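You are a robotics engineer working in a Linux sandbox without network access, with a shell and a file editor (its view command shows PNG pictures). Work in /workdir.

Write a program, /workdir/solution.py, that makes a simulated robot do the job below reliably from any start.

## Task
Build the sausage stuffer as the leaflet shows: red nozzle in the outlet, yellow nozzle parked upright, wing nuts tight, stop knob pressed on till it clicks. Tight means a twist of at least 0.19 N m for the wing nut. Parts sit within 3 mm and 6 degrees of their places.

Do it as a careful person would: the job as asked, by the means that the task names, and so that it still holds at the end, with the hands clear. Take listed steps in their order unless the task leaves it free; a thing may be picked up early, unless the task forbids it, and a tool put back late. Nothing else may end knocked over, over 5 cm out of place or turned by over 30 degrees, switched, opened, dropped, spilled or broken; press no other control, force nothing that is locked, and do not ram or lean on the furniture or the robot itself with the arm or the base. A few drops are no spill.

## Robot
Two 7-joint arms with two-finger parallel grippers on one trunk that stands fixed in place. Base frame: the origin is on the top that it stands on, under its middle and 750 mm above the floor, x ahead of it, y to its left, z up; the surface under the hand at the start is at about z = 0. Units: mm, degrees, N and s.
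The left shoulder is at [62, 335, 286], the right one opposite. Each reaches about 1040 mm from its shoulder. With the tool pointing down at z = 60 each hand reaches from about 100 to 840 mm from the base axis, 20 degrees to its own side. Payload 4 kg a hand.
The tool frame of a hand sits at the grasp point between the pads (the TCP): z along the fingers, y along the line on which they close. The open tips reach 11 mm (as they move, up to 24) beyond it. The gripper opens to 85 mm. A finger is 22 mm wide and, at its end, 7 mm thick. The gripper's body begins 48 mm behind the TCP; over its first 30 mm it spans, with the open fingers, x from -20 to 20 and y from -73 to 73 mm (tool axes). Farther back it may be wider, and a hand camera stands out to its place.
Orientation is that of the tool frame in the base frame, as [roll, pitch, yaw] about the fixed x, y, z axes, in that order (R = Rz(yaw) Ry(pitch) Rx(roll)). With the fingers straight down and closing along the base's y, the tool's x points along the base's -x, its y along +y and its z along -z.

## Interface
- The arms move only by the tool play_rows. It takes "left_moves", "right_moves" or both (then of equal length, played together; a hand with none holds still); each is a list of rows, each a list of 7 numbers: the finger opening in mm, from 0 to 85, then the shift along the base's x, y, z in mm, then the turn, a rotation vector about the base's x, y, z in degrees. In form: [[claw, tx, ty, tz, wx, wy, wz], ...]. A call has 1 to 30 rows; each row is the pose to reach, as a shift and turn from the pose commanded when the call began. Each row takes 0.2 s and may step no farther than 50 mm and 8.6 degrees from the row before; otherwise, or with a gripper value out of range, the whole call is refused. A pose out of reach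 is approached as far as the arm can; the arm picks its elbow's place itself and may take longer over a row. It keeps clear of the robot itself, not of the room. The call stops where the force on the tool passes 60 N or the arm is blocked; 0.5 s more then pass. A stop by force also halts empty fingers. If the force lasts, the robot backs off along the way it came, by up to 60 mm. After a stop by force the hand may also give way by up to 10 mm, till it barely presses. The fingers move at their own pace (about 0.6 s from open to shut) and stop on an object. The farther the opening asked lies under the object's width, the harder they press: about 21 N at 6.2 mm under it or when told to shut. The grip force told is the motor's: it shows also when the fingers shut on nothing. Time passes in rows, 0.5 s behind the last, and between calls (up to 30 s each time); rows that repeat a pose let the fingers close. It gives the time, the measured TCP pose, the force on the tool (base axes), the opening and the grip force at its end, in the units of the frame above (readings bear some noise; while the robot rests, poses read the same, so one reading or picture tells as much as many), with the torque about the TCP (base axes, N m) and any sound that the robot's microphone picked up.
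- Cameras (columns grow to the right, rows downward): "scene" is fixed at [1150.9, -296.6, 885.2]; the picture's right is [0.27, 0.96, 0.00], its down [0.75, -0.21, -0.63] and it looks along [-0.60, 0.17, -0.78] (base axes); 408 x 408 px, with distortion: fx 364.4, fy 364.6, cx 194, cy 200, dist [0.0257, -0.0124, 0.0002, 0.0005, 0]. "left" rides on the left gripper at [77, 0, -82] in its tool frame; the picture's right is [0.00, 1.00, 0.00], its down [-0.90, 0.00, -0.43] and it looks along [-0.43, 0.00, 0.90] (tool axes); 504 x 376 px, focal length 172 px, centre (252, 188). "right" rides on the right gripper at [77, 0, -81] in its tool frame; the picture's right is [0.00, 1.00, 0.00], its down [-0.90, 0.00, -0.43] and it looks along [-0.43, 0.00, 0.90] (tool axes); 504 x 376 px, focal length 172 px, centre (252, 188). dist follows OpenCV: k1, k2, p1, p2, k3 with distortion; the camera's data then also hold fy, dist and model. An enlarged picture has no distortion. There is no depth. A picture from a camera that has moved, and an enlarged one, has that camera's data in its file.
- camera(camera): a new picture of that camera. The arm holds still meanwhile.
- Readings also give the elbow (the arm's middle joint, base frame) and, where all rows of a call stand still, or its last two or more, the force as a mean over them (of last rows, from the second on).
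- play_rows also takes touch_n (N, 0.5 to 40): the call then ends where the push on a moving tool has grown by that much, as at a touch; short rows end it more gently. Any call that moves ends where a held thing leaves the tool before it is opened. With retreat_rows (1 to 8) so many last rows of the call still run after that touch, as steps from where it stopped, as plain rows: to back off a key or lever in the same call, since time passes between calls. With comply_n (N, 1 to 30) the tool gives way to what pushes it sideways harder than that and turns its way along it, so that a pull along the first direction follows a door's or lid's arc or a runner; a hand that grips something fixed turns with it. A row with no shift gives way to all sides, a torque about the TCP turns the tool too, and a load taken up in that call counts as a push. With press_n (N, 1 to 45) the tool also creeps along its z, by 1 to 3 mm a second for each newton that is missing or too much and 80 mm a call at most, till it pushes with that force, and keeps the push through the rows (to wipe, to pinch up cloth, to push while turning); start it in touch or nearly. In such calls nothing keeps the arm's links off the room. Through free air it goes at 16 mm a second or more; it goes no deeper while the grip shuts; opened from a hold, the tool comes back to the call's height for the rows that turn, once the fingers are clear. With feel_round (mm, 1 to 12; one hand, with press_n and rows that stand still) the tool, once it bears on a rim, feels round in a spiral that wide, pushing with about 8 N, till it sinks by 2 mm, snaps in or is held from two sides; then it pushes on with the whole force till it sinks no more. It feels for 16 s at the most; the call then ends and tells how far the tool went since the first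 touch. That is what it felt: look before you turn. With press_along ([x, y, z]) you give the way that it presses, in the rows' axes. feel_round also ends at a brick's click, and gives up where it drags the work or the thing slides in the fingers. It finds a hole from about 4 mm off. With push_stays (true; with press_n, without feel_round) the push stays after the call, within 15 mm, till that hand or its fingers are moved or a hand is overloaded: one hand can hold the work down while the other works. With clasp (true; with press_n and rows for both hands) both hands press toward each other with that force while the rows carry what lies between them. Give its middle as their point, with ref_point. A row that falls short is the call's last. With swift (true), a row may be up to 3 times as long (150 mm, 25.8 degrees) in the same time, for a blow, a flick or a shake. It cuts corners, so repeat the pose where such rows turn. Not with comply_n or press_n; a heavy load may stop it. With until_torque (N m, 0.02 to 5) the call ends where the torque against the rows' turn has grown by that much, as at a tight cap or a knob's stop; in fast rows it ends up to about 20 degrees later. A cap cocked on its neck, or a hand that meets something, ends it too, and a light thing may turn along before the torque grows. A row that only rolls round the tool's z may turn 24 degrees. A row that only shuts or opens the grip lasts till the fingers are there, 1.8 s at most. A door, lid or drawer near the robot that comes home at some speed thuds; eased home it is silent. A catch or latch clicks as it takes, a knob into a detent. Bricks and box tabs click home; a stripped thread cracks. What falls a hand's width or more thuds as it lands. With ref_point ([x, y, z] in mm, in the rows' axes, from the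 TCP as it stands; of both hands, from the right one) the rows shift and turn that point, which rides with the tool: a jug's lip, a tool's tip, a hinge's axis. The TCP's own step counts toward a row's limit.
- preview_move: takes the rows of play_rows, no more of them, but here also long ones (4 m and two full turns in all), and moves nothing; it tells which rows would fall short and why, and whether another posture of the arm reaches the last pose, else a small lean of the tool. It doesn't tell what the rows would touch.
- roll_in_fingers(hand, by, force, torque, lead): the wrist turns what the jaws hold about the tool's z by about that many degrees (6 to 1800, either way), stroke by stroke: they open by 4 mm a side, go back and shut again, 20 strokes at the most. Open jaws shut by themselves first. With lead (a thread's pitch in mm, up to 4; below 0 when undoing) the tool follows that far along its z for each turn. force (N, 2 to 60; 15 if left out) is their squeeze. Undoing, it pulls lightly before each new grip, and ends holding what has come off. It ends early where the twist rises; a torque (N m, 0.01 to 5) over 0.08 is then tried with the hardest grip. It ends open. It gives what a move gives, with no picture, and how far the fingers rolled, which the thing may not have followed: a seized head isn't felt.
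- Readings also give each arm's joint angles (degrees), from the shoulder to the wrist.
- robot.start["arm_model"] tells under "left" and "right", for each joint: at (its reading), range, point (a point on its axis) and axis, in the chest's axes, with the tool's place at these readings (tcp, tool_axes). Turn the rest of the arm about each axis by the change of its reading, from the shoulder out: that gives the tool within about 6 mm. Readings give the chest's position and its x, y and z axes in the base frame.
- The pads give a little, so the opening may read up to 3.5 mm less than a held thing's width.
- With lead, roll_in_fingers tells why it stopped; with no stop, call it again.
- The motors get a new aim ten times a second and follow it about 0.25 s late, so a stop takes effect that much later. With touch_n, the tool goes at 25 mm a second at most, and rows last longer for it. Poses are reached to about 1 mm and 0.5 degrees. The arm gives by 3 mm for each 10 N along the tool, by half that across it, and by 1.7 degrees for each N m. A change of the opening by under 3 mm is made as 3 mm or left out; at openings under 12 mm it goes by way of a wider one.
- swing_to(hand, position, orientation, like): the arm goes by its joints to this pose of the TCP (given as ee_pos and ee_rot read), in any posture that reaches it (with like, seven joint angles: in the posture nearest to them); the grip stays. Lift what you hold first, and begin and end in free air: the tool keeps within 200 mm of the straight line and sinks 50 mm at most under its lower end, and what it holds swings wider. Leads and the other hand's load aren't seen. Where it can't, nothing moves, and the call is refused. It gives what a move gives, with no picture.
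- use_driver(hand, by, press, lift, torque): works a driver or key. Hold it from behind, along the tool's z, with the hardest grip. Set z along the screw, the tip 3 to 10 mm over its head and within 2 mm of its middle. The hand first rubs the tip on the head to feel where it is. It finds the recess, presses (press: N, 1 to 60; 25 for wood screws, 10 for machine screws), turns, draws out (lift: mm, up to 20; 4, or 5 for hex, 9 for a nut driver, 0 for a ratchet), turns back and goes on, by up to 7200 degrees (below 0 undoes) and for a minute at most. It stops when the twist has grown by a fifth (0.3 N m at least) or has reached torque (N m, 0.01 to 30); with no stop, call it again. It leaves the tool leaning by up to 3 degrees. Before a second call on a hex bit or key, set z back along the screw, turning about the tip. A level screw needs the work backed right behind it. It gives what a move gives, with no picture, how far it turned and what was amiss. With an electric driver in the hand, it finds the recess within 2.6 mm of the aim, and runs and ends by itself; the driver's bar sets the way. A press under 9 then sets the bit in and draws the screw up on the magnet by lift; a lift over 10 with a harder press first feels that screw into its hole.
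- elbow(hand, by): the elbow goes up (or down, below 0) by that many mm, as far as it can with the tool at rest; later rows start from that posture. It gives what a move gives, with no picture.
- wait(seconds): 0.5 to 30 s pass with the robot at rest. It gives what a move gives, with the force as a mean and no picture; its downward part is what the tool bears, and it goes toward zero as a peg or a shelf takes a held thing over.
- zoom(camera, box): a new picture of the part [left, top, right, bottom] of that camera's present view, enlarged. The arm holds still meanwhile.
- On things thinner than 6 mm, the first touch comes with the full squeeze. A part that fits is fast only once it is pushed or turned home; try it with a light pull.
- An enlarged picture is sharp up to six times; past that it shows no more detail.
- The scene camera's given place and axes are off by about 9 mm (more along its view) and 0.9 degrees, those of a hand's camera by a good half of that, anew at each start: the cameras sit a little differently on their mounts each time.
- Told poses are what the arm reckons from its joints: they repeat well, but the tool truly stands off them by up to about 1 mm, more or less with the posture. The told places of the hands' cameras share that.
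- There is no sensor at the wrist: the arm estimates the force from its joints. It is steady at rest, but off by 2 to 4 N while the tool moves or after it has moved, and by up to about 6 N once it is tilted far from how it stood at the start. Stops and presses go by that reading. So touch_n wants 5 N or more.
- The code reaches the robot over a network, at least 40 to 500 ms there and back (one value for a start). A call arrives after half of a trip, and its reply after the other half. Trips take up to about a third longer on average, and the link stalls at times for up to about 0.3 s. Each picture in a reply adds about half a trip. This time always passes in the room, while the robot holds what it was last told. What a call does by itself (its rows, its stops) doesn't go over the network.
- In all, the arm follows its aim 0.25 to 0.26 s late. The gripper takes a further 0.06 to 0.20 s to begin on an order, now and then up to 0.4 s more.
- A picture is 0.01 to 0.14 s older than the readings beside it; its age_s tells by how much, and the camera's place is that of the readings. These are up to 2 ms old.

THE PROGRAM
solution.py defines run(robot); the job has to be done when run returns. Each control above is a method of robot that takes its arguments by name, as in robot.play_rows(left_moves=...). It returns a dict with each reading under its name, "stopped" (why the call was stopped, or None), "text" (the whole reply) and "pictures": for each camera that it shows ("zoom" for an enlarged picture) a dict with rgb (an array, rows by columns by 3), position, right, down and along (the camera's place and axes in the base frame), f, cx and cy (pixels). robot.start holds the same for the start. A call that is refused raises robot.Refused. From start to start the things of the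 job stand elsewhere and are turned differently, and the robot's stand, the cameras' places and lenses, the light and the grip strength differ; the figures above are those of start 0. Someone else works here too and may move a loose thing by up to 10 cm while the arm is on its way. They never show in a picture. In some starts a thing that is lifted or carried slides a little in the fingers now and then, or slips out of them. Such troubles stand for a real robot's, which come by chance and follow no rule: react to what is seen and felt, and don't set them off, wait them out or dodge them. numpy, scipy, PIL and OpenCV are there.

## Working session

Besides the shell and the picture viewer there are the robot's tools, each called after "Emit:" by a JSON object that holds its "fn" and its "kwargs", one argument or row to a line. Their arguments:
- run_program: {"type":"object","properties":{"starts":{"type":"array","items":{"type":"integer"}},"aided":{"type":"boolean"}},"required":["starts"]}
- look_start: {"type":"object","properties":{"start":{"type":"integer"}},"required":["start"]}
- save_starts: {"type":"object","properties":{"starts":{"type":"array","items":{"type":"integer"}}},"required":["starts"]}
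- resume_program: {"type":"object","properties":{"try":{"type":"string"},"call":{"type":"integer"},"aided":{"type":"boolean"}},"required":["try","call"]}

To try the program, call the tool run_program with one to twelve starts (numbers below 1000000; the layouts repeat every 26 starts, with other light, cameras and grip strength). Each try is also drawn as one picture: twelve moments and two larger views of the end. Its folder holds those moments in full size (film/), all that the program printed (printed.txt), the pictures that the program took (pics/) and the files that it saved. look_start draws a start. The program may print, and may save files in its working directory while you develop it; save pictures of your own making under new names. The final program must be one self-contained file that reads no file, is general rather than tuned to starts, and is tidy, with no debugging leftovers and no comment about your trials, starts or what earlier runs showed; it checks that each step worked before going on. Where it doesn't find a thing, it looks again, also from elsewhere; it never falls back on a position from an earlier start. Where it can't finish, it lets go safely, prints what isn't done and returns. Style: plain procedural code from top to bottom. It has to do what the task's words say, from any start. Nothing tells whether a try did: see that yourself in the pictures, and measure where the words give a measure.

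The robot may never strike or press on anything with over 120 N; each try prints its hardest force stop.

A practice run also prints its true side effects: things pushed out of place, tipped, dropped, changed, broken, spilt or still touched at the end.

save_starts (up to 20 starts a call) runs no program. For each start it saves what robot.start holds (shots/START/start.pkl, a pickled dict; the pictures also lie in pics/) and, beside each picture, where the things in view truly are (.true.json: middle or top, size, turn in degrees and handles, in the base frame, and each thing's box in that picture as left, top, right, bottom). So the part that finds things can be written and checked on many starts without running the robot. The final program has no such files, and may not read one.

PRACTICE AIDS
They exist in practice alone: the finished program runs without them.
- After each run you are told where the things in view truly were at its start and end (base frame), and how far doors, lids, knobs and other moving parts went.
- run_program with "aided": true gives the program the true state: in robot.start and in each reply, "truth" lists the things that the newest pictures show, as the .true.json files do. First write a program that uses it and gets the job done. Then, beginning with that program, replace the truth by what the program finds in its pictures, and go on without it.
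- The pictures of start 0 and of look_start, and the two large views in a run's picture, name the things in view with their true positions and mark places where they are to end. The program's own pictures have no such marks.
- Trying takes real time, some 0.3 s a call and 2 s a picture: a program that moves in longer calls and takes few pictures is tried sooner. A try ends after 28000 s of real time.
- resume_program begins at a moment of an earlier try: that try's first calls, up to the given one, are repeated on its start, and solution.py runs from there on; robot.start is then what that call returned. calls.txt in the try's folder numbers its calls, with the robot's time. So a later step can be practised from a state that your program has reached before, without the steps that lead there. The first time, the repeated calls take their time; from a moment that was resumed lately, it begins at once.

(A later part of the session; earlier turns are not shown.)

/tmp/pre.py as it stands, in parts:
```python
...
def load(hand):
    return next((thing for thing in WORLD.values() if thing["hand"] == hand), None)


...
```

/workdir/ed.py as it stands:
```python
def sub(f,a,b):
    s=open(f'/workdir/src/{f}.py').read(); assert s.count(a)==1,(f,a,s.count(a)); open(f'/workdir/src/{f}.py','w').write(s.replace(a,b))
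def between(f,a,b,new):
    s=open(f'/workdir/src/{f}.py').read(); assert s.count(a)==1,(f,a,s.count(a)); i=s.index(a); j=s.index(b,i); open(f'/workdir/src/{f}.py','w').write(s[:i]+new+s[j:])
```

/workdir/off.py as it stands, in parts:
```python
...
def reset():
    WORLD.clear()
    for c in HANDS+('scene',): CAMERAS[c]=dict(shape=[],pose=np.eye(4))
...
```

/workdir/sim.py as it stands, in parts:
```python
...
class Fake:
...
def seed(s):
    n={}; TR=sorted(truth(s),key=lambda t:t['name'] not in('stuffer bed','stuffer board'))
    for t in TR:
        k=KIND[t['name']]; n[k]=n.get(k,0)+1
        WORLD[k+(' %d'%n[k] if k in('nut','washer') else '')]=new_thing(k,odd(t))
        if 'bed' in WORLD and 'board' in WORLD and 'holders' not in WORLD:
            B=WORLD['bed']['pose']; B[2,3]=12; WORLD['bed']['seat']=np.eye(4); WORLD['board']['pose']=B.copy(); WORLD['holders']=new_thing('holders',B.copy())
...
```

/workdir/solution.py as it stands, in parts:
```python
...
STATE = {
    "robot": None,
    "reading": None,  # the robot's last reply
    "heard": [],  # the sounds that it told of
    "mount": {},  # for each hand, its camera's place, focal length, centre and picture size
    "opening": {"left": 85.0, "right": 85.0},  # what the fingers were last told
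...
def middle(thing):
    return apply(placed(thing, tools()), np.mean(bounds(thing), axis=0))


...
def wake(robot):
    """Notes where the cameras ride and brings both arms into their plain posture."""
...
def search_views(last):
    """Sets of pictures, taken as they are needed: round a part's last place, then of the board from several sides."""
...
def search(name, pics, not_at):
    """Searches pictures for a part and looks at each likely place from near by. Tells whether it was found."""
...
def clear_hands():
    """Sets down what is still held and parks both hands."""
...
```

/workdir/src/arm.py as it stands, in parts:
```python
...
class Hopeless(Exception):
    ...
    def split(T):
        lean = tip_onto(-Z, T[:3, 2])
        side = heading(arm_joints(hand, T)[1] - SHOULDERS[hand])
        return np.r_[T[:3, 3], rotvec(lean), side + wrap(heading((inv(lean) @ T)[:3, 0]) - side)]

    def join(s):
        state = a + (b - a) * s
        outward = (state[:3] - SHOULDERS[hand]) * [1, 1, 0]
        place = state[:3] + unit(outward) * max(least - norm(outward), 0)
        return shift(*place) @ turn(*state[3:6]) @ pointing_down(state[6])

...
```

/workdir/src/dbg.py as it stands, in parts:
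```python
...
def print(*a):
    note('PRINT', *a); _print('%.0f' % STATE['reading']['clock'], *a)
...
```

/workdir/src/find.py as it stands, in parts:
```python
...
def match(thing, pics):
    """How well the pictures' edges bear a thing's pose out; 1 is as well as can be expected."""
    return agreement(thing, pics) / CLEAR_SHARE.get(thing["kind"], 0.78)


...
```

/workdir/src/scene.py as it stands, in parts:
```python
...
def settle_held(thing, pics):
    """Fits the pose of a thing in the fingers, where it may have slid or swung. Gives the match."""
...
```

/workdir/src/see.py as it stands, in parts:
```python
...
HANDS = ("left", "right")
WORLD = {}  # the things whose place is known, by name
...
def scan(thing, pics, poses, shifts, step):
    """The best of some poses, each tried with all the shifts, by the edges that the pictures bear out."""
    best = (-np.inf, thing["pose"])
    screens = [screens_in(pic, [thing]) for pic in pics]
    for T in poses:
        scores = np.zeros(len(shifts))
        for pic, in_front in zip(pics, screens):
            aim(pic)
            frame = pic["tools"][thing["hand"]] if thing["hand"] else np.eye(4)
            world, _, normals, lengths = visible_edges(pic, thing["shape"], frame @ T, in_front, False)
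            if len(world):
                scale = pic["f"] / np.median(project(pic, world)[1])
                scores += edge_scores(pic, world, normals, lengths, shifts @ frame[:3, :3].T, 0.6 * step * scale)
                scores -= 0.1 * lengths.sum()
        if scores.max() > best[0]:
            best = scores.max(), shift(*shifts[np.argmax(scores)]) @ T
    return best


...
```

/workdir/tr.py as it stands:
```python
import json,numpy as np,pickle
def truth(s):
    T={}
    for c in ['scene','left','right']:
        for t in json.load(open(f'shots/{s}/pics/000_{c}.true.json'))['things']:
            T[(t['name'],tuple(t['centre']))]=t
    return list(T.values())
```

```bash
cd /workdir; sed -n 2100,2363p solution.py; cat /tmp/a.txt
```

```text
    if name not in PUSHED_AT or "seat" not in thing or thing.get("tamps", 0) > 2:
        return False
    gap, tilt = misplacement(name)
    if gap > 18 or tilt > 8 or gap - depth_of(name) > 3:
        return False
    if name == "knob":
        return not thing.get("clicked")
    return depth_of(name) > (1.5 if name == "crank" and "tamps" not in thing else 2.4)


def fit_on_way(name, pics):
    """Fits a part that should be at its seat, or on the way there, to pictures. Gives the match."""
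    thing, way, seat = WORLD[name], way_of(name), seat_of(name)
    options, last = [], thing["pose"]
    starts = [(0.04, spun_like(seat, last[:3, 0]) if thing["kind"] in ANY_SPIN else seat, 3, 3), (0.0, last, 16, 3)]
    if name == "crank":
        starts += [(0.0, seat @ turn(z=angle), 10, 20) for angle in (-80, -40, 0, 40, 80)]
    for bonus, thing["pose"], reach, swing in starts:
        if not options or best_fit(thing, pics, options) < 0.9:
            narrow_down(thing, pics, reach, (way,), None, way, swing if name == "crank" else 0)
            fit([([thing], [1.2, 1.2, 1.2, 1.5, 1.5, 1.5])], pics, (1.2, 0.7, 0.4, 0.25))
            options.append((bonus, thing["pose"]))
    return best_fit(thing, pics, options)


def inspect(name, hand):
    """Looks, if need be from several sides, where a part has come to sit, and marks it as done if that is its place."""
    thing, pics = WORLD[name], []
    for looks in range(3):
        point = apply(seat_of(name), np.mean(bounds(thing), axis=0))
        if looks:
            hand, T = best_view(point, pics)
            arrive(hand, T)
        pics.append(look(hand, point, size(thing) + 14))
        sure = fit_on_way(name, pics[-1:] if looks < 2 else pics[1:])
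        thing["seat"] = inv(WORLD["bed"]["pose"]) @ thing["pose"]
        gap, tilt = misplacement(name)
        thing["done"] = sure > 0.6 and gap < 2.9 and tilt < 5
        if thing["done"] or (sure > 0.8 and (looks or needs_push(name))):
            break
    if sure < 0.45:
        forget(name)
        raise Trouble("it does not show where it was put")
    if not thing["done"] and not needs_push(name):
        raise Trouble(f"it sits {gap:.1f} mm and {tilt:.0f} degrees off its place")


def fell_into_place(name):
    """Looks whether a part that was lost near its place has dropped into it."""
    thing = WORLD[name] = new_thing(kind_of(name), seat_of(name))
    try:
        pics = near_views(thing)
        there = fit_on_way(name, pics) > 0.7 and colour_contrast(thing, pics) > 0.1
    finally:
        del WORLD[name]
    if there:
        WORLD[name] = thing
        inspect(name, STATE["active"])
    return there


def look_for(name):
    """Looks for a part whose place is not known. Tells whether it was found."""
    last, not_at = STATE["last seen"].pop(name, None), []
    near_place = last is not None and name not in NUTS and norm((last - seat_of(name)[:3, 3])[:2]) < 110
    for k, pics in enumerate(search_views(last)):
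        if search(name, pics, not_at) or (k == 0 and near_place and fell_into_place(name)):
            return True
    return False


# ---------------------------------------------------------------- the wing nuts

def see_nut(name, hand):
    """Looks how high a nut is on its rod and where its wings point."""
    nut = WORLD[name]
    nut["seat"] = inv(WORLD["bed"]["pose"]) @ nut["pose"]
    for reach, swing in ((3, 40), (4, 90), (10, 90)):
        if swing == 90:
            nut["seat"][:2, 3] = STEPS[name]["seat"][:2, 3]
            arrive(hand, aimed(hand))
        pics = [look(hand, middle(nut), 25 + reach)]
        narrow_down(nut, pics, reach, (Z, tool(hand)[:3, 1]), None, Z, swing)
        fit([([nut], [0.6, 0.6, 1, 0.3, 0.3, 3])], pics, (0.8, 0.4, 0.25, 0.15))
        sure = match(nut, pics)
        if sure > 0.75 and norm((nut["pose"] - seat_of(name))[:2, 3]) < 1.8:
            break
    nut["pose"] = shift(*nut["pose"][:3, 3]) @ turn(z=heading(nut["pose"][:3, 0]))
    nut["seat"] = inv(WORLD["bed"]["pose"]) @ nut["pose"]
    if sure < 0.5 and colour_contrast(nut, pics) < 0.15:
        forget(name)
        raise Trouble("it does not show on its rod")


def nut_grip(name, hand):
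    """The tool pose that takes a nut between its wings with the wrist wound back, and the turn that is then at hand."""
    T = WORLD[name]["pose"]
    outward = heading(T[:3, 3] - SHOULDERS[hand])
    wound = (heading(T[:3, 1]) - outward + 50) % 180 - 50
    return shift(*T[:3, 3] + Z * (4 + tip_reach(18))) @ pointing_down(outward + wound), min(wound + 100, 180)


def wind_back(name, hand):
    """Brings the open fingers over a nut, wound back for the next stroke, and looks at it from there."""
    grip = nut_grip(name, hand)[0]
    outward = heading(grip[:3, 3] - SHOULDERS[hand])
    above = shift(z=max(grip[2, 3] + 16 - aimed(hand)[2, 3], 0)) @ aimed(hand)
    back = wrap(heading(above[:3, 0]) - outward) - wrap(heading(grip[:3, 0]) - outward)
    play(hand, [aimed(hand), above] + rolled(above, back) + [shift(z=16) @ grip] * 2, 46)
    STATE["aimed"][hand] = tool(hand)
    see_nut(name, hand)


def reach_nut(name):
    """Brings a hand over a nut on its rod, unless it is there. Gives that hand."""
    active = STATE["active"]
    hand = min(HANDS, key=lambda hand: max(strain(hand, nut_grip(name, hand)[0]), 0.9) + 0.01 * (hand != active))
    if norm((tool(hand) - shift(z=16) @ nut_grip(name, hand)[0])[:3, 3]) > 8:
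        STATE["opening"][hand] = 46
        travel(hand, shift(z=30) @ nut_grip(name, hand)[0])
        wind_back(name, hand)
    if norm(rotvec(tool(hand) @ inv(nut_grip(name, hand)[0]))) > 45:
        wind_back(name, hand)
    return hand


def stroke(name, step):
    """Takes a nut and turns it, by step degrees a row. Gives its advance and whether its twist held the hand up."""
    nut, hand = WORLD[name], reach_nut(name)
    grip, angle = nut_grip(name, hand)
    rows = spaced(straight(aimed(hand), shift(z=14) @ grip), 10) + [shift(z=5) @ grip, grip, grip, grip]
    if not play(hand, rows, [46] * (len(rows) - 1) + [0]) or not 15 < width(hand) < 20.5:
        raise Trouble(f"the fingers did not get round it; they stand at {width(hand):.0f} mm")
    start, before = tool(hand), heading(nut["pose"][:3, 0])
    pressed = dict(press_n=4) if depth_of(name) > 6 else {}
    held_up = not play(hand, rolled(grip, angle, step), until_torque=0.6, **pressed)
    turned = -heading((tool(hand) @ inv(start))[:3, 0]) % 360
    turned = max(turned - 360 * (turned > 300) - 20 * held_up, 0)
    nut["pose"] = shift(z=-turned / 360 * PITCH) @ nut["pose"] @ turn(z=-turned)
    wind_back(name, hand)
    advance = turned + wrap(2 * (before - turned - heading(nut["pose"][:3, 0]))) / 2
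    return advance, held_up


def run_down(name):
    """Screws a nut down its rod till it is near its washer."""
    depths = [depth_of(name)]
    while depths[-1] > 0.3:
        held_up = stroke(name, 22 if depths[-1] > 1.5 else 10)[1]
        depths.append(depth_of(name))
        if held_up and depths[-1] < 2.4:
            break
        if len(depths) > 5 and depths[-6] - depths[-1] < 1:
            raise Trouble(f"it turns no further down its rod, {depths[-1]:.1f} mm over its place")
    WORLD[name]["done"] = True


def tighten():
    """Tightens the nuts in turn, till each holds the hand up at once."""
    for name in NUTS:
        mount(name)
    firm = 0
    for name in NUTS[::-1] * 8:
        advance, held_up = stroke(name, 6)
        firm = firm + 1 if held_up and advance < 45 and depth_of(name) < 2.4 else 0
        if firm == 2:
            return True
    raise Trouble("the wing nuts do not get tight")


# ---------------------------------------------------------------- the job

def recover():
    """Takes stock after a mishap, and draws an empty hand back from whatever it is at."""
    ask("wait", seconds=0.5)
    for hand in HANDS:
        STATE["aimed"][hand] = tool(hand)
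        thing = load(hand)
        if thing and width(hand) < EMPTY:
            forget(next(name for name in WORLD if WORLD[name] is thing))
        if hand == STATE["active"] and not load(hand):
            if STATE["opening"][hand] == 0:
                set_fingers(hand, width(hand) + 14)
            if clearances(hand, [tool(hand)], width(hand)).min() < 12:
                glide(hand, aimed(hand) @ shift(z=-40), 16)


def keep_at(what, action, tries):
    """Repeats an action till it tells that it is through; after a mishap it goes on from how things then stand."""
    for _ in range(tries):
        try:
            while not action():
                pass
            return
        except Trouble as trouble:
            print(f"{what}: {trouble}")
            recover()
    raise Hopeless(f"gave up on the {what}")


def advance(name):
    """Does what is next for a part. Tells whether it is in its place."""
    thing = WORLD.get(name)
    STATE["moves"] += 1
    if STATE["moves"] > 12:
        STATE["moves"] = 0
        raise Trouble("there is no headway with it")
    held, doubtful = (next((key for key in WORLD if WORLD[key].get(mark)), None) for mark in ("hand", "doubtful"))
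    if held == name and thing["misfits"] < 3:
        put_on(name)
    elif held:
        set_down(held, rest_goals(WORLD[held], RESTS[kind_of(held)][:3]))
    elif doubtful:
        look_closer(doubtful)
    elif STATE["last seen"]:
        look_for(next(iter(STATE["last seen"])))
    elif not thing:
        if not look_for(name):
            raise Hopeless(f"the {kind_of(name)} is nowhere to be seen")
    elif needs_push(name):
        thing["clicked"] = tamp(name, 22 + 3 * thing.get("tamps", 0) if name == "knob" else 9)
    elif thing.get("done"):
        return True
    elif name in NUTS and "seat" in thing:
        run_down(name)
    else:
        pick_up(name)
    return False


def mount(name):
    """Gets a part into its place."""
    STATE.update(moves=0, slack=0.0)
    keep_at(name, lambda: advance(name), 8)


def clear_hands():
    """Sets down what is still held and parks both hands."""
    for name in [name for name in WORLD if WORLD[name]["hand"]]:
        set_down(name, rest_goals(WORLD[name], RESTS[kind_of(name)]))
    if STATE["active"]:
        park(STATE["active"])
    return True


def run(robot):
    """Finds the parts, puts them on in the leaflet's order, and takes the hands clear."""
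    to_do = list(STEPS)
    to_do.insert(to_do.index("knob"), "tightening")
    try:
        wake(robot)
        keep_at("survey", lambda: explore() or True, 3)
        while to_do:
            if to_do[0] == "tightening":
                keep_at("tightening", tighten, 3)
            else:
                mount(to_do[0])
            to_do.pop(0)
    except (Trouble, Hopeless) as trouble:
        print(f"Stopped: {trouble}. Not done: {', '.join(to_do)}.")
    try:
        keep_at("last move", clear_hands, 3)
    except (Trouble, Hopeless) as trouble:
        print(f"The hands are not clear: {trouble}.")
```

```bash
cd /workdir; sleep 200; cat /tmp/a.txt; ps aux | grep replay | head -3; ls -la /tmp/a207.pkl /tmp/b207.pkl; sed -n 150,165p runs/033_start207/calls.txt
```

```text
gasket: it slipped out of the fingers
piston: it slipped out of the fingers
piston: it slipped out of the fingers
nut 1: it is not where it was seen
033_start207 log 536 of 536 max diff 0 first >0.01 at []
agent    27352  0.0  0.0   4320  2696 ?        S    15:53   0:00 grep replay
-rw-r--r-- 1 agent agent 215988 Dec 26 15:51 /tmp/a207.pkl
-rw-r--r-- 1 agent agent  53199 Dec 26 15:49 /tmp/b207.pkl
150 299.2 s play_rows
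151 301.2 s play_rows
152 306.2 s play_rows
153 306.4 s zoom
154 307.1 s zoom
155 309.3 s play_rows
156 309.5 s zoom
157 310.9 s play_rows
158 311.1 s zoom
159 312.6 s play_rows
160 312.8 s zoom
161 319.8 s play_rows
162 321.5 s play_rows
163 323.2 s play_rows
164 325.1 s play_rows
165 325.4 s zoom
```

```bash
cd /workdir; grep -n "def line_up" -A32 /tmp/pre.py; python3 - <<'E'
import pickle,numpy as np
a=pickle.load(open('/tmp/a207.pkl','rb')); b=pickle.load(open('/tmp/b207.pkl','rb'))
for i in range(154,160):
    print(i,a[i][0],b[i][0])
    for x in (a[i][1],b[i][1]):
        print('   ',{k:(np.round(v[-1],2).tolist(),len(v)) if 'moves' in k else v for k,v in x.items()})
E
```

```text
1873:def line_up(name, goal, station):
1874-    """Holds a part in line with its seat at a station, by pictures that show both. The goal is in the bed's frame."""
1875-    thing, (clear, onto, focus, radius) = WORLD[name], station
1876-    hand, target = thing["hand"], WORLD[onto]
1877-    for looks in range(5):
1878-        bed = WORLD["bed"]["pose"]
1879-        offset = apply(bed, apply(target["seat"], apply(inv(STEPS[onto]["seat"]), focus)) - focus if onto in STEPS else [0, 0, 0]) - bed[:3, 3]
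1880-        T = shift(*offset + way_of(name) * (clear - STEPS[name]["stop"])) @ bed @ goal
1881-        T = (spun_like(T, placed(thing, tools())[:3, 0]) if looks and thing["kind"] in ROUND + ("nut",) else T) @ inv(thing["pose"])
1882-        miss = (placed(thing, tools()) - T @ thing["pose"])[:3, 3]
1883-        if looks and norm(np.cross(miss, way_of(name))) < 0.25 + 0.1 * looks and norm(rotvec(tool(hand) @ inv(T))) < 0.7:
1884-            return
1885-        glide(hand, T, 12)
1886-        pics = [look(hand, apply(bed, focus), radius)]
1887-        sure = settle_held(thing, pics)
1888-        fit([([target], [0.7, 0.7, 0.25, 0.01, 0.01, 0.25 if radius > 80 else 0.03])], pics, (1.0, 0.6, 0.35, 0.2))
1889-        target["seat"] = inv(WORLD["bed"]["pose"]) @ target["pose"]
1890-        follow_bed()
1891-
1892-
1893-def slide(name, depth, beyond):
1894-    """Moves a held part along its way to a depth; where it bears on a rim before that, it feels for the opening."""
1895-    hand, way = WORLD[name]["hand"], way_of(name)
1896-    for feeling in (False, True):
1897-        if feeling:
1898-            play(hand, [aimed(hand)] * 2, press_n=8, feel_round=4, press_along=(-way).tolist())
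1899-        rest = depth_of(name) - depth
1900-        creep(hand, shift(*-way * (rest + beyond)) @ aimed(hand), 2 if rest < 50 else 3.5, 10)
1901-        if depth_of(name) - depth < 2.2:
1902-            return
1903-    raise Trouble(f"it stopped {depth_of(name) - depth:.0f} mm short of its place")
1904-
1905-
154 play_rows play_rows
    {'right_moves': ([0.0, 0.87, -0.32, -24.53, -0.37, 0.64, 0.18], 6)}
    {'right_moves': ([0.0, 0.87, -0.33, -24.53, -0.37, 0.64, 0.18], 6)}
155 zoom zoom
    {'camera': 'right', 'box': [183, 117, 323, 221]}
    {'camera': 'right', 'box': [183, 117, 323, 221]}
156 play_rows play_rows
    {'right_moves': ([0.0, -1.25, -0.66, -0.31, 0.05, -0.19, -0.06], 2)}
    {'right_moves': ([0.0, -1.43, -0.76, -0.29, 0.09, -0.25, -0.06], 2)}
157 zoom zoom
    {'camera': 'right', 'box': [183, 116, 324, 221]}
    {'camera': 'right', 'box': [183, 116, 324, 221]}
158 play_rows play_rows
    {'right_moves': ([0.0, 0.13, 0.23, -0.27, -0.06, 0.06, -0.0], 2)}
    {'right_moves': ([0.0, 0.01, -0.0, -103.25, 0.0, -0.0, 0.0], 30), 'touch_n': 10}
159 zoom play_rows
    {'camera': 'right', 'box': [183, 116, 324, 221]}
    {'right_moves': ([0.0, 0.0, -0.0, -17.21, 0.0, -0.0, 0.0], 5), 'touch_n': 10}
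```

```bash
cd /workdir; python3 - <<'E'
import pickle,numpy as np
a=pickle.load(open('/tmp/a207.pkl','rb')); b=pickle.load(open('/tmp/b207.pkl','rb'))
def diff(a,b):
    if a[0]!=b[0] or a[1].keys()!=b[1].keys(): return 1e9
    m=0
    for k,v in a[1].items():
        if isinstance(v,str): m=max(m,1e9*(v!=b[1][k]))
        elif np.shape(v)!=np.shape(b[1][k]): return 1e9
        else: m=max(m,np.abs(np.array(v,float)-np.array(b[1][k],float)).max())
    return m
print(' '.join('%d:%.0e'%(i,diff(x,y)) for i,(x,y) in enumerate(zip(a,b)) if diff(x,y)>0))
E
grep -n "line\|piston" runs/033_start207/notes.txt | head -40
```

```text
54:1e-13 56:7e-15 58:1e-13 73:1e-13 76:7e-13 78:5e-13 80:2e-13 91:1e-13 94:1e-12 96:9e-13 98:3e-13 100:8e-14 102:3e-13 104:2e-13 110:2e-13 111:1e-13 113:2e-16 114:2e-16 117:9e-13 119:3e-13 121:9e-13 123:2e-13 125:8e-11 127:3e-11 128:3e-11 130:8e-13 131:6e-17 132:6e-17 133:4e-11 136:2e-12 138:5e-13 140:1e-12 142:1e-13 144:2e-10 146:5e-11 147:5e-11 149:3e-16 150:3e-16 151:3e-04 154:6e-03 156:2e-01 158:1e+09 159:1e+09
6:[43 76s] found piston 1.08 [-360.49   75.88   -0.7    -0.28    0.12 -138.01]
33:[78 177s] line gasket held [ 0.27  0.07 -0.31] [-0.09  0.38 -0.  ] 1.04 bed [-0.15 -0.17 -0.03] 0.98
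35:[80 179s] line gasket held [-0.31 -0.18 -0.13] [0.06 0.03 0.  ] 1.04 bed [-0.15 -0.12 -0.05] 0.98
47:[96 206s] line barrel held [-0.72 -0.15 -0.5 ] [-0.09 -0.24 -0.  ] 0.89 bed [-0.65 -0.04  0.05] 0.86
49:[98 208s] line barrel held [-0.05  0.07  0.05] [ 0.02 -0.01  0.  ] 0.88 bed [ 0.02  0.01 -0.01] 0.85
51:[100 210s] line barrel held [ 0.01 -0.2  -0.09] [ 0.05 -0.07  0.  ] 0.91 bed [-0.02  0.09 -0.01] 0.86
53:[102 212s] line barrel held [-0.01 -0.05  0.03] [0.02 0.01 0.  ] 0.93 bed [ 0.01  0.03 -0.02] 0.88
55:[104 214s] line barrel held [0.15 0.25 0.07] [-0.06  0.05 -0.  ] 0.87 bed [ 0.14 -0.09 -0.01] 0.85
58:[108 222s] checkpoint piston cpu 52
59:[108 222s] take piston right cost 0.33 span 11.80 lean 0.23
60:[110 226s] confirm piston [ 0.64 -0.23  0.45 -0.04 -0.17  0.  ] 1.09 [-359.84   76.32   -0.43    0.12    0.04   42.47]
61:[113 231s] confirm piston [ 0.16 -0.12 -0.3  -0.   -0.04  0.  ] 1.07 [-359.64   76.34   -0.73    0.13    0.01   42.47]
64:[115 235s] PRINT piston: it slipped out of the fingers
65:[121 244s] found piston 1.08 [-358.5    76.61   -0.91   -0.18    0.1  -135.69]
66:[125 253s] closer piston 1.03 [-358.21   76.91   -0.43    0.02   -0.07 -133.16]
67:[125 253s] take piston right cost 0.33 span 11.80 lean 0.06
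68:[127 258s] confirm piston [-0.17  0.17 -0.    0.2  -0.02 -0.  ] 1.08 [-358.46   76.89   -0.43    0.14    0.05   47.09]
69:[130 262s] confirm piston [-0.15  0.01 -0.26 -0.   -0.02  0.  ] 1.06 [-358.57   76.8    -0.69    0.14    0.02   47.09]
72:[134 270s] PRINT piston: it slipped out of the fingers
73:[140 279s] found piston 1.13 [-358.44   76.77   -1.04   -0.17    0.15 -129.18]
74:[144 288s] closer piston 1.04 [-358.15   76.93   -0.45    0.02   -0.12 -118.74]
75:[144 288s] take piston right cost 0.33 span 11.80 lean 0.10
76:[146 292s] confirm piston [-0.2  -0.09  0.02  0.2  -0.   -0.  ] 1.10 [-358.25   76.73   -0.43    0.11    0.02   37.94]
77:[149 297s] confirm piston [ 0.26 -0.01 -0.25  0.03  0.02  0.  ] 1.07 [-358.03   76.88   -0.68    0.13    0.05   37.94]
80:[154 306s] held piston [ 0.9   0.21 -0.  ] [-0.07  0.71  0.  ] 1.08
82:[156 309s] line piston held [ 0.66 -0.28 -0.3 ] [ 0.07 -0.26 -0.  ] 1.06 barrel [0.   0.05 0.1 ] 1.09
84:[158 311s] line piston held [-0.26  0.07 -0.4 ] [ 0.02  0.1  -0.  ] 1.08 barrel [-0.17  0.04  0.07] 1.08
86:[160 313s] line piston held [-0.02  0.08 -0.18] [ 0.02  0.19 -0.  ] 1.09 barrel [-0.01 -0.09  0.07] 1.10
88:[162 322s] slide piston short 0.01 F [-0.6 -1.3  2.5] w 11.90
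89:[165 325s] inspect piston 0.82 gap 2.02 tilt 0.31 [ 0.13 -0.96 64.13 -0.16  0.3  74.91]
98:[178 352s] line head held [ 0.29 -0.28  0.31] [-0.08  0.05  0.  ] 1.05 piston [-0.5  -0.38 -0.  ] 0.59
100:[180 354s] line head held [ 0.1   0.05 -0.06] [-0.01  0.09 -0.02] 1.05 piston [-0.39 -0.07 -0.01] 0.75
102:[182 355s] line head held [ 0.04 -0.08  0.08] [-0.05  0.03  0.01] 1.10 piston [-0.24  0.15 -0.02] 0.96
106:[185 361s] line head held [-0.01  0.1   0.13] [0.03 0.   0.03] 1.04 bed [ 0.02 -0.24  0.01] 1.01
118:[204 401s] line washer 1 held [0.32 0.25 0.62] [-0.18 -0.01 -0.  ] 0.82 bed [ 0.47  0.6  -0.07] 1.08
120:[206 403s] line washer 1 held [-0.09 -0.02  0.3 ] [-0.21 -0.11 -0.  ] 0.84 bed [ 0.03 -0.02 -0.  ] 1.04
122:[208 404s] line washer 1 held [-0.48 -0.1  -0.04] [-0.21 -0.3  -0.  ] 0.87 bed [-0.35 -0.15  0.03] 0.85
134:[224 434s] line washer 2 held [-0.4  -0.14  0.08] [ 0.09 -0.04 -0.  ] 0.90 bed [ 0.12  0.17 -0.24] 0.79
136:[226 436s] line washer 2 held [-0.1   0.02  0.35] [ 0.11 -0.01  0.  ] 0.86 bed [-0.26 -0.09 -0.32] 0.97
138:[228 438s] line washer 2 held [0.05 0.27 0.35] [ 0.07 -0.24 -0.  ] 0.86 bed [ 0.24 -0.01 -0.25] 0.92
```

```bash
cd /workdir; cat > lint.py <<'E'
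import ast,sys,re
src=open(sys.argv[1]).read(); t=ast.parse(src)
names=[n.id for n in ast.walk(t) if isinstance(n,ast.Name) and isinstance(n.ctx,ast.Load)]
import builtins
top=set()
for n in t.body:
    if isinstance(n,(ast.FunctionDef,ast.ClassDef)): 
        if n.name in top: print('dup',n.name)
        top.add(n.name)
    elif isinstance(n,ast.Assign):
        for x in ast.walk(n):
            if isinstance(x,ast.Name) and isinstance(x.ctx,ast.Store) and any(x in list(ast.walk(tt)) for tt in n.targets): top.add(x.id)
    elif isinstance(n,(ast.Import,ast.ImportFrom)):
        for a in n.names: top.add(a.asname or a.name)
for k in sorted(top):
    if k not in names and k!='run': print('unused top',k)
for f in t.body:
    if isinstance(f,ast.FunctionDef):
        st={x.id for x in ast.walk(f) if isinstance(x,ast.Name) and isinstance(x.ctx,ast.Store)}
        args={a.arg for x in ast.walk(f) if isinstance(x,ast.arguments) for a in x.args+x.kwonlyargs+[y for y in (x.vararg,x.kwarg) if y]}
        inner={x.name for x in ast.walk(f) if isinstance(x,ast.FunctionDef)}|{x.name for x in ast.walk(f) if isinstance(x,ast.ExceptHandler)}
        ld={x.id for x in ast.walk(f) if isinstance(x,ast.Name) and isinstance(x.ctx,ast.Load)}
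        for k in (st|args)-ld-{'_'}: print('unused local',f.name,k)
        for k in ld-st-args-inner-top-set(dir(builtins)): print('UNDEFINED',f.name,k)
print('long',[i+1 for i,l in enumerate(src.splitlines()) if len(l)>120])
print('prints',[l.strip() for l in src.splitlines() if 'print(' in l])
print([l for l in src.splitlines() if re.search(r'\b(open\(|pickle|truth|dev\b|debug|trial)',l)])
E
python3 lint.py solution.py; grep -n "sure = settle_held" -A2 src/*.py; cat dry.sh; cat sim.py | head -80
```

```text
unused local agreement pixels
unused local set_down sure
unused local line_up sure
long []
prints ['print(f"{what}: {trouble}")', 'print(f"Stopped: {trouble}. Not done: {\', \'.join(to_do)}.")', 'print(f"The hands are not clear: {trouble}.")']
[]
src/job.py:120:    sure = settle_held(thing, pics)
src/job.py-121-    note('held', thing['kind'], (thing['pose'] - before)[:3, 3], rotvec(thing['pose'] @ inv(before)), sure); shot(pics[0], [thing], 'held')  # dev
src/job.py-122-    if sure < 0.35:
--
src/job.py:148:        sure = settle_held(thing, pics)
src/job.py-149-        note('held', thing['kind'], (thing['pose'] - before)[:3, 3], rotvec(thing['pose'] @ inv(before)), sure); shot(pics[0], [thing], 'held')  # dev
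src/job.py-150-        if put and norm((thing["pose"] - before)[:3, 3]) < 2.5 and norm(rotvec(thing["pose"] @ inv(before))) < 4:
--
src/job.py:239:        sure = settle_held(thing, pics)
src/job.py-240-        fit([([target], [0.7, 0.7, 0.25, 0.01, 0.01, 0.25 if radius > 80 else 0.03])], pics, (1.0, 0.6, 0.35, 0.2))
src/job.py-241-        target["seat"] = inv(WORLD["bed"]["pose"]) @ target["pose"]
#!/bin/bash
export OMP_NUM_THREADS=1 OPENBLAS_NUM_THREADS=1; cd /workdir
a=("$@"); [ $# = 0 ] && a=($(seq 0 25)); n=$(( (${#a[@]}+1)/2 ))
python3 sim.py "${a[@]:0:n}" > /tmp/d1.txt 2>&1 & python3 sim.py "${a[@]:n}" > /tmp/d2.txt 2>&1; wait
cat /tmp/d1.txt /tmp/d2.txt | uniq | cut -c1-230
# dry run of the control flow and the planner with a perfect robot and perfect sight
import os,sys; os.environ['SRC']='geo parts see find arm grip scene job'
from off import *
import off
from tr import truth
G=vars(off); VERB=int(os.environ.get('V',0))
G['note']=lambda *a: VERB and print('   ',*[('%.2f'%x) if isinstance(x,float) else x for x in a]); G['shot']=lambda *a: None
G['inbed']=lambda T: p6(inv(WORLD['bed']['pose'])@T)
class Fake:
    class Refused(Exception): pass
    def __init__(s,start): s.start=start; s.T={h:toolof(start,h) for h in HANDS}; s.w={h:85.0 for h in HANDS}; s.clock=0; s.span=0; s.calls=0
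    def reply(s,stopped=None,text=''):
        r=dict(text=text,stopped=stopped,clock=s.clock); s.calls+=1
        for h in HANDS:
            r[h+'_ee_pos']=s.T[h][:3,3].tolist(); r[h+'_ee_rot']=Rotation.from_matrix(s.T[h][:3,:3]).as_euler('xyz',degrees=True).tolist()
            r[h+'_width']=s.w[h]; r[h+'_wrist_force']=[0,0,0]; r[h+'_torque']=[0,0,0]; r[h+'_joint angles']=[0,20,0,90,0,90,0]
        return r
    def wait(s,seconds): s.clock+=seconds; return s.reply()
    def zoom(s,camera,box): s.clock+=1; return dict(text='',stopped=None,pictures=dict(zoom=s.start['pictures'][camera]))
    def swing_to(s,hand,position,orientation,like):
        T=shift(*position); T[:3,:3]=Rotation.from_euler('xyz',orientation,degrees=True).as_matrix(); s.T[hand]=T; s.clock+=5; return s.reply()
    def play_rows(s,**kw):
        h='left' if 'left_moves' in kw else 'right'; rows=kw[h+'_moves']; A=s.T[h]; prev=A; assert 1<=len(rows)<=30
        s.clock+=1
        for i,r in enumerate(rows):
            T=shift(*r[1:4])@about(A[:3,3],turn(*r[4:]))@A; d=rotvec(inv(prev)@T); m=norm((T-prev)[:3,3]); s.clock+=.2
            assert m<=50 and (norm(d)<=8.6 or (norm(d)<=24 and norm(d[:2])<.01 and m<.01)),(m,d)
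            if strain(h,T)>1.1 and s.clock>15: print('   STRAIN',h,strain(h,T),p6(T))
            assert 0<=r[0]<=85
            prev=s.T[h]=T; s.w[h]=r[0] if r[0]>0 else s.span
            if 'until_torque' in kw and depth_of(s.nut)<0.2 and i>=1: return s.reply('torque')
            if kw.get('touch_n',0)>20 and i>=1: return s.reply('touch','heard: snap')
        return s.reply()
def odd(t):
    k=KIND[t['name']]; tilt=t.get('tilt',0)
    if k in('nut','knob','barrel') and tilt>8:
        R={'nut':turn(x=tilt) if tilt<70 else LYING@turn(z=22),'knob':LYING,'barrel':turn(x=tilt)}[k]
        if tilt>70: t=dict(t,yaw=heading(WORLD['bed']['pose'][:3,1]*np.sign(apply(inv(WORLD['bed']['pose']),t['centre'])[1])))
        return resting(k,turn(z=t['yaw'])@R,t['centre'],floor_under(np.array(t['centre'])))
    return truepose(t)
def seed(s):
    n={}; TR=sorted(truth(s),key=lambda t:t['name'] not in('stuffer bed','stuffer board'))
    for t in TR:
        k=KIND[t['name']]; n[k]=n.get(k,0)+1
        WORLD[k+(' %d'%n[k] if k in('nut','washer') else '')]=new_thing(k,odd(t))
        if 'bed' in WORLD and 'board' in WORLD and 'holders' not in WORLD:
            B=WORLD['bed']['pose']; B[2,3]=12; WORLD['bed']['seat']=np.eye(4); WORLD['board']['pose']=B.copy(); WORLD['holders']=new_thing('holders',B.copy())
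def stub_way(name,pics): WORLD[name]['pose']=spun_like(seat_of(name),WORLD[name]['pose'][:3,0]) if name!='crank' else seat_of(name); return 1.0
G.update(in_view=lambda *a:1000,settle=lambda *a:1.0,settle_held=lambda *a:1.0,fit=lambda *a:None,match=lambda *a:1.0,narrow_down=lambda *a:None,fit_on_way=stub_way)
_take,_stroke,_tamp=take,stroke,tamp
def take2(name,plan):
    STATE['robot'].span=17 if name in NUTS and plan['grip']['span']>30 else plan['grip']['span']; T=plan['pick']@plan['grip']['pose']
    G.setdefault('SUM',[]).append('%s%s:%.1f/%d'%(name[:2],plan['hand'][0].upper(),plan['cost'],angle_between(T[:3,2],-Z))); return _take(name,plan)
def stroke2(name,step): STATE['robot'].nut=name; STATE['robot'].span=18; return _stroke(name,step)
G.update(take=take2,stroke=stroke2)
def closer(n):
    t=WORLD[n]; k=t['kind']; tilt=angle_between(t['pose'][:3,2],Z); G['SUM'].append('closer%.0f'%tilt); t['doubtful']=False; p=middle(t)
    if k in SMALL and not 89<tilt<91: t['pose']=resting(k,turn(z=heading(t['pose'][:3,1])) if tilt<36 else turn(z=heading(-t['pose'][:3,2]))@LYING@turn(z=22),p,floor_under(p))
    return True
G['look_closer']=closer
def dry(s,change=None):
    reset(); STATE.update({'last seen':{}},opening={h:85.0 for h in HANDS},aimed={},active=None); G['SUM']=[]
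    robot=Fake(pickle.load(open(f'/workdir/shots/{s}/start.pkl','rb'))); G['explore']=lambda: (seed(s),change and change()) and None; t=time.time()
    def nosearch(name): raise SystemExit('search for '+name)
    G['search']=nosearch
    try: run(robot)
    except SystemExit as e: print(e)
    print(s,'clock %.0f calls %d cpu %.0f'%(robot.clock,robot.calls,time.time()-t),' '.join(G['SUM']),flush=True)
if __name__=='__main__':
    for s in map(int,sys.argv[1:]): dry(s)
```

```bash
cd /workdir; sed -n 236,246p src/job.py; python3 - <<'E'
from ed import *
s=open('src/job.py').read()
L=s.split('\n')
for i in (147,238):
    assert L[i].strip()=='sure = settle_held(thing, pics)'
    L[i]=L[i].replace('sure = ','')
    L[i]+='\n        sure = match(thing, pics)  # dev'
open('src/job.py','w').write('\n'.join(L))
E
grep -n "world, pixels, normals, lengths = visible_edges(pic, thing\[\"shape\"\], placed(thing, pic\[\"tools\"\]), screens)" src/*.py; cat src/dbg.py
```

```text
        glide(hand, T, 12)
        pics = [look(hand, apply(bed, focus), radius)]
        a, b = thing["pose"], target["pose"]  # dev
        sure = settle_held(thing, pics)
        fit([([target], [0.7, 0.7, 0.25, 0.01, 0.01, 0.25 if radius > 80 else 0.03])], pics, (1.0, 0.6, 0.35, 0.2))
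        target["seat"] = inv(WORLD["bed"]["pose"]) @ target["pose"]
        follow_bed()
        note('line', name, 'held', (thing['pose'] - a)[:3, 3], rotvec(thing['pose'] @ inv(a)), sure, onto, (target['pose'] - b)[:3, 3], match(target, pics))  # dev
        shot(pics[0], [thing, target], 'line')  # dev


src/see.py:105:    world, pixels, normals, lengths = visible_edges(pic, thing["shape"], placed(thing, pic["tools"]), screens)
src/see.py:199:        world, pixels, normals, lengths = visible_edges(pic, thing["shape"], placed(thing, pic["tools"]), screens)


# ---- development only
import pickle, base64, time, traceback, zlib
LOG = []; DBG = dict(calls=0, n=0, t=time.process_time())
np.set_printoptions(precision=2, suppress=True, linewidth=200)
_ask = ask
def ask(name, **kw):
    DBG['calls'] += 1
    r = _ask(name, **kw)
    LOG.append((name, kw, {k: v for k, v in r.items() if k != 'truth'}))
    if 'truth' in r and r['truth']: DBG['truth'] = r['truth']
    extra = [l for l in r['text'].split('\n') if not any(l.startswith(p) for p in ('clock', 'left_', 'right_', 'chest', 'left joints', 'right joints', 'truth'))]
    if name not in ('zoom', 'camera') and extra: note(name, ' | '.join(extra)[:400])
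    return r
def note(*a):
    line = '[%d %.0fs] ' % (DBG['calls'], STATE['reading']['clock']) + ' '.join(('%.2f' % x) if isinstance(x, float) else str(x) for x in a)
    open('notes.txt', 'a').write(line + '\n')
def force(hand): return np.array(STATE["reading"][hand + "_wrist_force"])
def p6(T): return np.r_[T[:3, 3], rotvec(T)]
def inbed(T): return p6(inv(WORLD['bed']['pose'])@T)
def shot(pic, things, label=''):
    aim(pic)
    im = np.clip(pic['rgb'] * (110 / max(np.median(pic['rgb']), 55)), 0, 255).astype(np.uint8).copy()
    for t in things:
        for p in visible_edges(pic, t['shape'], placed(t, pic['tools']), [] if t['kind'] == 'pads' else screens_in(pic, [t]))[1]:
            cv2.circle(im, tuple((p * 16).astype(int)), 11, (255, 0, 255), -1, cv2.LINE_AA, 4)
    cv2.putText(im, '%d %s' % (DBG['calls'], label), (4, 14), 0, 0.5, (255, 255, 0), 1, cv2.LINE_AA)
    cv2.imwrite('o_%04d_%d.jpg' % (DBG['calls'], DBG['n'] % 10), im[..., ::-1], [1, 88]); DBG['n'] += 1
def checkpoint(label):
    w = {n: {k: v for k, v in t.items() if k != 'shape'} for n, t in WORLD.items()}
    pickle.dump((w, CAMERAS, {k: v for k, v in STATE.items() if k not in ('robot', 'reading')}, DBG['calls']), open('cp_%s.pkl' % label.replace(' ', '_'), 'wb'))
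    note('checkpoint', label, 'cpu %.0f' % (time.process_time() - DBG['t']))
def restore(robot, blobs):
    if 'left_ee_pos' not in robot.start: first = robot.wait(seconds=0.5)
    else: first = robot.start
    blob = blobs[min(blobs, key=lambda t: abs(t - first['clock']))]
    w, cams, st, calls = pickle.loads(zlib.decompress(base64.b64decode(blob)))
    for n, t in w.items(): WORLD[n] = dict(t, shape=SHAPES[t['kind']])
    CAMERAS.update(cams); STATE.update(st); STATE['robot'] = robot; STATE['reading'] = first; DBG['calls'] = calls + (first is not robot.start)
def dump(): pickle.dump(LOG, open('log.pkl', 'wb'))
_mount = mount
def mount(name):
    if not WORLD.get(name, {}).get('done'): checkpoint(name)
    _mount(name)
_tighten = tighten
def tighten():
    if 'seat' in WORLD.get('knob', {}): return True
    checkpoint('tighten'); return _tighten()
_survey = survey
def survey(hand, stops, twist=0):
    if twist: raise RuntimeError('dev: long search')
    return _survey(hand, stops, twist)
_print = print
def print(*a):
    note('PRINT', *a); _print('%.0f' % STATE['reading']['clock'], *a)
_run = run
def run(robot):
    try:
        if BLOB:
            restore(robot, BLOB); globals().update(wake=lambda robot: None, explore=lambda: None)
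        _run(robot)
    except Exception: note(traceback.format_exc()); _print(traceback.format_exc()[-600:])
    note('end cpu %.0f' % (time.process_time() - DBG['t'])); _print('end %.0f' % STATE['reading']['clock']); dump()
```

```bash
cd /workdir; python3 - <<'E'
L=open('src/see.py').read().split('\n')
L[198]=L[198].replace('world, pixels, normals','world, _, normals')
open('src/see.py','w').write('\n'.join(L))
s=open('sim.py').read()
s=s.replace("G['search']=nosearch","G['look_for']=nosearch")
s=s.replace("G['inbed']=","G['force']=lambda h: np.zeros(3)\nG['inbed']=")
open('sim.py','w').write(s)
E
python3 build.py "geo parts see find arm grip scene job"; python3 lint.py solution.py
cat > t20.py <<'E'
from sim import *
import sim
def go(s):
    reset(); STATE.update({'last seen':{}},opening={h:85.0 for h in HANDS},aimed={},active=None)
    robot=Fake(pickle.load(open(f'/workdir/shots/{s}/start.pkl','rb'))); wake(robot); seed(s); t=time.time()
    n=[]
    try:
        for pics in search_views(middle(WORLD['knob'])): n.append(len(pics))
        clear_hands()
    except Trouble as e: print('TROUBLE',e)
    print(s,n,'clock %.0f cpu %.0f'%(robot.clock,time.time()-t),flush=True)
for s in map(int,sys.argv[1:]): go(s)
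E
export OMP_NUM_THREADS=1 OPENBLAS_NUM_THREADS=1; (timeout 500 python3 t20.py $(seq 0 12) > /tmp/e1.txt 2>&1 & timeout 500 python3 t20.py $(seq 13 25) > /tmp/e2.txt 2>&1; wait); cat /tmp/e1.txt /tmp/e2.txt | uniq | cut -c1-200 | head -70
```

```text
long []
prints ['print(f"{what}: {trouble}")', 'print(f"Stopped: {trouble}. Not done: {\', \'.join(to_do)}.")', 'print(f"The hands are not clear: {trouble}.")']
[]
0 [2, 10, 12, 10] clock 152 cpu 1
1 [2, 10, 12, 10] clock 149 cpu 1
2 [2, 10, 12, 10] clock 144 cpu 1
3 [2, 10, 12, 10] clock 148 cpu 1
4 [2, 10, 12, 10] clock 144 cpu 1
5 [2, 10, 12, 10] clock 150 cpu 1
6 [2, 10, 12, 10] clock 151 cpu 1
7 [2, 10, 12, 10] clock 144 cpu 1
8 [2, 10, 12, 10] clock 144 cpu 1
9 [2, 10, 12, 10] clock 149 cpu 1
10 [2, 10, 12, 10] clock 148 cpu 1
11 [2, 10, 12, 10] clock 150 cpu 1
12 [2, 10, 12, 10] clock 148 cpu 1
13 [2, 10, 12, 10] clock 142 cpu 1
14 [2, 10, 12, 10] clock 142 cpu 1
15 [2, 10, 12, 10] clock 148 cpu 1
16 [2, 10, 12, 10] clock 149 cpu 1
17 [2, 10, 12, 10] clock 153 cpu 1
18 [2, 10, 12, 10] clock 142 cpu 1
19 [2, 10, 12, 10] clock 149 cpu 1
20 [2, 10, 12, 10] clock 149 cpu 1
21 [2, 10, 12, 10] clock 148 cpu 1
22 [2, 10, 12, 10] clock 147 cpu 1
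23 [2, 10, 12, 10] clock 142 cpu 1
24 [2, 10, 12, 10] clock 150 cpu 1
25 [2, 10, 12, 10] clock 145 cpu 1
```

```bash
cd /workdir; python3 - <<'E'
from ed import *
s=open('src/dbg.py').read()
a=s.index('_survey = survey'); b=s.index('_print = print')
open('src/dbg.py','w').write(s[:a]+s[b:])
E
timeout 560 ./dry.sh | cut -c1-170; python3 build.py "geo parts see find arm grip scene job dbg"; wc -l solution.py
```

```text
0 clock 753 calls 233 cpu 52 gaR:3.5/0 baR:1.4/0 piR:2.8/14 heR:0.9/0 waR:2.5/0 waR:2.5/0 nuL:5.6/19 nuR:2.9/0 nuR:3.9/0 nuR:2.6/0 knR:2.3/14 crR:7.8/0 reR:1.3/0 foR:2.2/
1 clock 693 calls 212 cpu 30 gaR:3.9/0 baR:1.4/0 piR:0.3/0 heR:1.0/0 waR:2.6/0 waR:2.5/0 nuR:2.6/0 nuR:3.9/0 knR:1.8/0 crR:8.1/0 reR:1.6/14 foR:2.2/14 yeL:1.5/0
2 clock 769 calls 237 cpu 61 gaR:4.0/0 baR:1.4/0 piR:0.3/0 heR:0.8/0 waR:2.8/0 waR:2.6/0 nuL:4.4/0 nuL:2.7/0 nuL:18.2/0 closer12 nuR:2.9/0 knL:12.6/0 closer30 knL:1.2/0 c
3 clock 679 calls 204 cpu 24 gaR:3.4/0 baR:1.4/0 piR:0.5/0 heR:0.9/0 waL:3.1/0 waL:2.6/0 nuR:2.8/0 nuR:2.5/0 knR:3.2/14 crL:8.5/14 reR:1.9/14 foR:4.1/14 yeR:1.2/0
4 clock 696 calls 215 cpu 59 gaR:4.0/0 baR:1.4/0 piR:0.3/0 heR:1.3/0 waR:2.8/0 waR:2.6/0 nuR:4.4/14 nuR:2.7/0 nuR:2.5/0 knR:1.2/0 crR:8.8/0 reR:1.5/0 foR:2.2/14 yeR:1.0/0
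5 clock 695 calls 212 cpu 24 gaR:3.6/0 baR:1.6/14 piR:3.0/14 heR:0.9/0 waR:2.7/0 waR:2.5/0 nuR:2.5/0 nuL:2.8/0 knR:1.7/0 crR:7.8/0 reR:1.3/0 foR:2.2/14 yeR:0.8/0
6 clock 769 calls 235 cpu 55 gaR:4.2/0 baR:1.4/0 piR:0.3/0 heR:1.0/0 waR:2.9/0 waR:2.6/0 nuR:5.3/19 nuR:2.5/0 nuL:6.2/19 nuR:2.9/0 knL:2.7/14 crR:9.1/0 reR:1.5/0 foR:2.2/
7 clock 711 calls 223 cpu 50 gaR:5.1/0 baR:1.4/0 piR:0.8/0 heR:0.9/0 waR:3.4/0 waR:2.8/0 nuR:4.3/14 nuR:2.5/0 nuR:2.6/0 knR:1.8/0 crR:9.1/11 reR:1.3/0 foR:2.2/14 yeR:1.0/
8 clock 696 calls 217 cpu 31 gaR:4.0/0 baR:1.4/0 piR:0.3/0 heR:0.9/0 waR:2.9/0 waR:2.6/0 nuR:2.5/0 nuR:2.9/0 knL:3.0/14 crR:9.1/0 yeR:1.9/0 reR:1.5/0 foR:2.2/14 yeR:1.0/0
9 clock 660 calls 203 cpu 24 gaR:3.9/0 baR:1.4/0 piR:0.4/0 heR:0.9/0 waR:2.9/0 waR:2.6/0 nuR:3.4/0 nuR:4.9/0 knR:2.6/14 crR:8.8/0 reR:1.5/0 foR:2.2/14 yeR:1.0/0
10 clock 751 calls 229 cpu 64 gaR:4.3/0 baR:1.4/0 piR:0.5/0 heR:0.9/0 waL:3.2/0 waL:2.6/0 nuL:5.5/19 nuL:2.9/0 nuL:5.2/0 nuL:2.7/0 knR:1.4/0 crL:8.4/14 reR:1.9/14 foR:3.4
11 clock 690 calls 209 cpu 24 gaR:5.0/0 baR:1.4/0 piR:1.1/0 heR:0.9/0 waR:2.7/0 waR:2.5/0 nuR:2.6/0 nuR:5.9/0 knR:3.0/14 crR:8.6/14 reL:5.0/14 foR:2.6/14 yeR:1.0/0
12 clock 768 calls 232 cpu 50 gaR:4.1/0 baR:1.4/0 piR:0.5/0 heR:0.9/0 waL:3.2/0 waL:2.6/0 nuL:6.5/37 nuL:2.8/0 nuR:6.0/19 nuL:3.0/0 knL:1.4/0 crL:8.1/14 reR:1.9/14 foR:3.
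13 clock 740 calls 230 cpu 67 gaR:4.2/0 baR:1.4/0 piR:0.5/0 heR:1.0/0 waR:2.6/0 waR:2.5/0 nuR:3.9/0 nuR:2.9/0 nuL:4.3/12 nuR:3.2/0 knR:2.9/14 crR:7.3/0 reR:1.3/0 foR:2.3/
14 clock 705 calls 213 cpu 28 gaR:3.9/0 baR:1.4/0 piR:0.5/0 heR:0.9/0 waL:3.3/0 waL:2.6/0 nuL:2.5/0 nuR:2.8/0 knL:2.4/0 crL:8.1/14 reR:1.9/14 foR:3.2/14 yeL:1.4/0
15 clock 722 calls 221 cpu 47 gaR:3.7/0 baR:1.4/0 piR:0.9/0 heR:0.9/0 waL:3.2/0 waL:2.6/0 nuL:3.9/0 nuL:4.0/0 nuL:2.6/0 knR:1.4/0 crL:8.4/14 reR:1.9/14 foR:3.2/14 yeR:1.0
16 clock 717 calls 220 cpu 27 gaR:4.5/0 baR:1.4/0 piR:0.7/0 heR:0.9/0 waR:2.8/0 waR:2.6/0 nuL:3.6/0 nuL:13.7/0 nuL:2.7/0 knR:3.0/14 crR:8.8/14 reR:1.5/0 foR:2.2/14 yeR:1.
17 clock 724 calls 223 cpu 34 gaR:3.8/0 baR:1.4/0 piR:0.3/0 heR:0.9/0 waR:2.6/0 waR:2.5/0 nuL:6.3/19 nuL:2.9/0 nuL:6.0/0 knR:1.5/0 crR:7.8/0 reR:1.3/0 foR:2.2/14 yeR:0.8/
18 clock 685 calls 208 cpu 26 gaR:3.7/0 baR:1.4/0 piR:1.7/14 heR:0.9/0 waR:2.6/0 waR:2.5/0 nuR:2.6/0 nuR:2.6/0 knL:1.5/0 crL:8.1/14 reR:1.9/14 foR:2.3/14 yeR:1.0/0
19 clock 711 calls 218 cpu 47 gaR:3.9/0 baR:2.7/14 piR:0.3/0 heR:0.9/0 waR:2.6/0 waR:2.5/0 nuL:4.7/0 nuL:4.0/0 nuL:2.6/0 knR:1.4/0 crR:8.1/0 reR:1.6/14 foR:2.2/14 yeR:0.8
20 clock 682 calls 211 cpu 28 gaR:4.0/0 baR:1.4/0 piR:0.3/0 heR:0.9/0 waR:2.9/0 waR:2.6/0 nuR:2.6/0 nuR:3.8/0 knR:1.1/0 crR:8.9/14 yeR:1.9/0 reR:1.5/0 foR:2.2/14 yeR:1.0/
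21 clock 699 calls 210 cpu 25 gaR:4.3/0 baR:1.4/0 piR:0.5/0 heR:0.9/0 waL:3.2/0 waL:2.6/0 nuL:3.3/0 nuR:2.8/0 knR:2.4/14 crL:8.4/14 reR:1.9/14 foR:3.3/14 yeR:1.3/0
22 clock 721 calls 224 cpu 47 gaR:3.3/0 baR:1.4/0 piR:1.7/14 heR:0.9/0 waR:2.5/0 waR:2.5/0 nuR:6.4/19 nuR:2.7/0 nuR:2.6/0 knR:1.3/0 crR:7.2/0 reR:1.2/0 foR:2.2/14 yeR:1.0
23 clock 717 calls 221 cpu 56 gaR:3.9/0 baR:1.4/0 piR:0.3/0 heR:0.9/0 waR:2.6/0 waR:2.5/0 nuR:4.6/14 nuR:2.6/0 nuR:2.5/0 knL:1.6/0 crL:8.1/14 reR:1.9/14 foR:2.2/14 yeL:1.
24 clock 689 calls 212 cpu 41 gaR:4.2/0 baR:1.4/0 piR:1.3/14 heR:1.0/0 waR:2.6/0 waR:2.6/0 nuR:3.8/0 nuR:2.6/0 nuR:2.7/0 knR:2.5/14 crR:7.8/0 reR:1.4/0 foR:2.2/14 yeR:1.0
25 clock 718 calls 225 cpu 51 gaR:4.0/0 baR:1.4/0 piR:0.3/0 heR:0.9/0 waR:2.8/0 waR:2.6/0 nuR:3.0/0 nuR:5.1/19 nuR:2.7/0 knR:1.4/0 crR:8.8/0 reR:1.6/0 foR:2.2/14 yeR:1.0/
2453 solution.py
```

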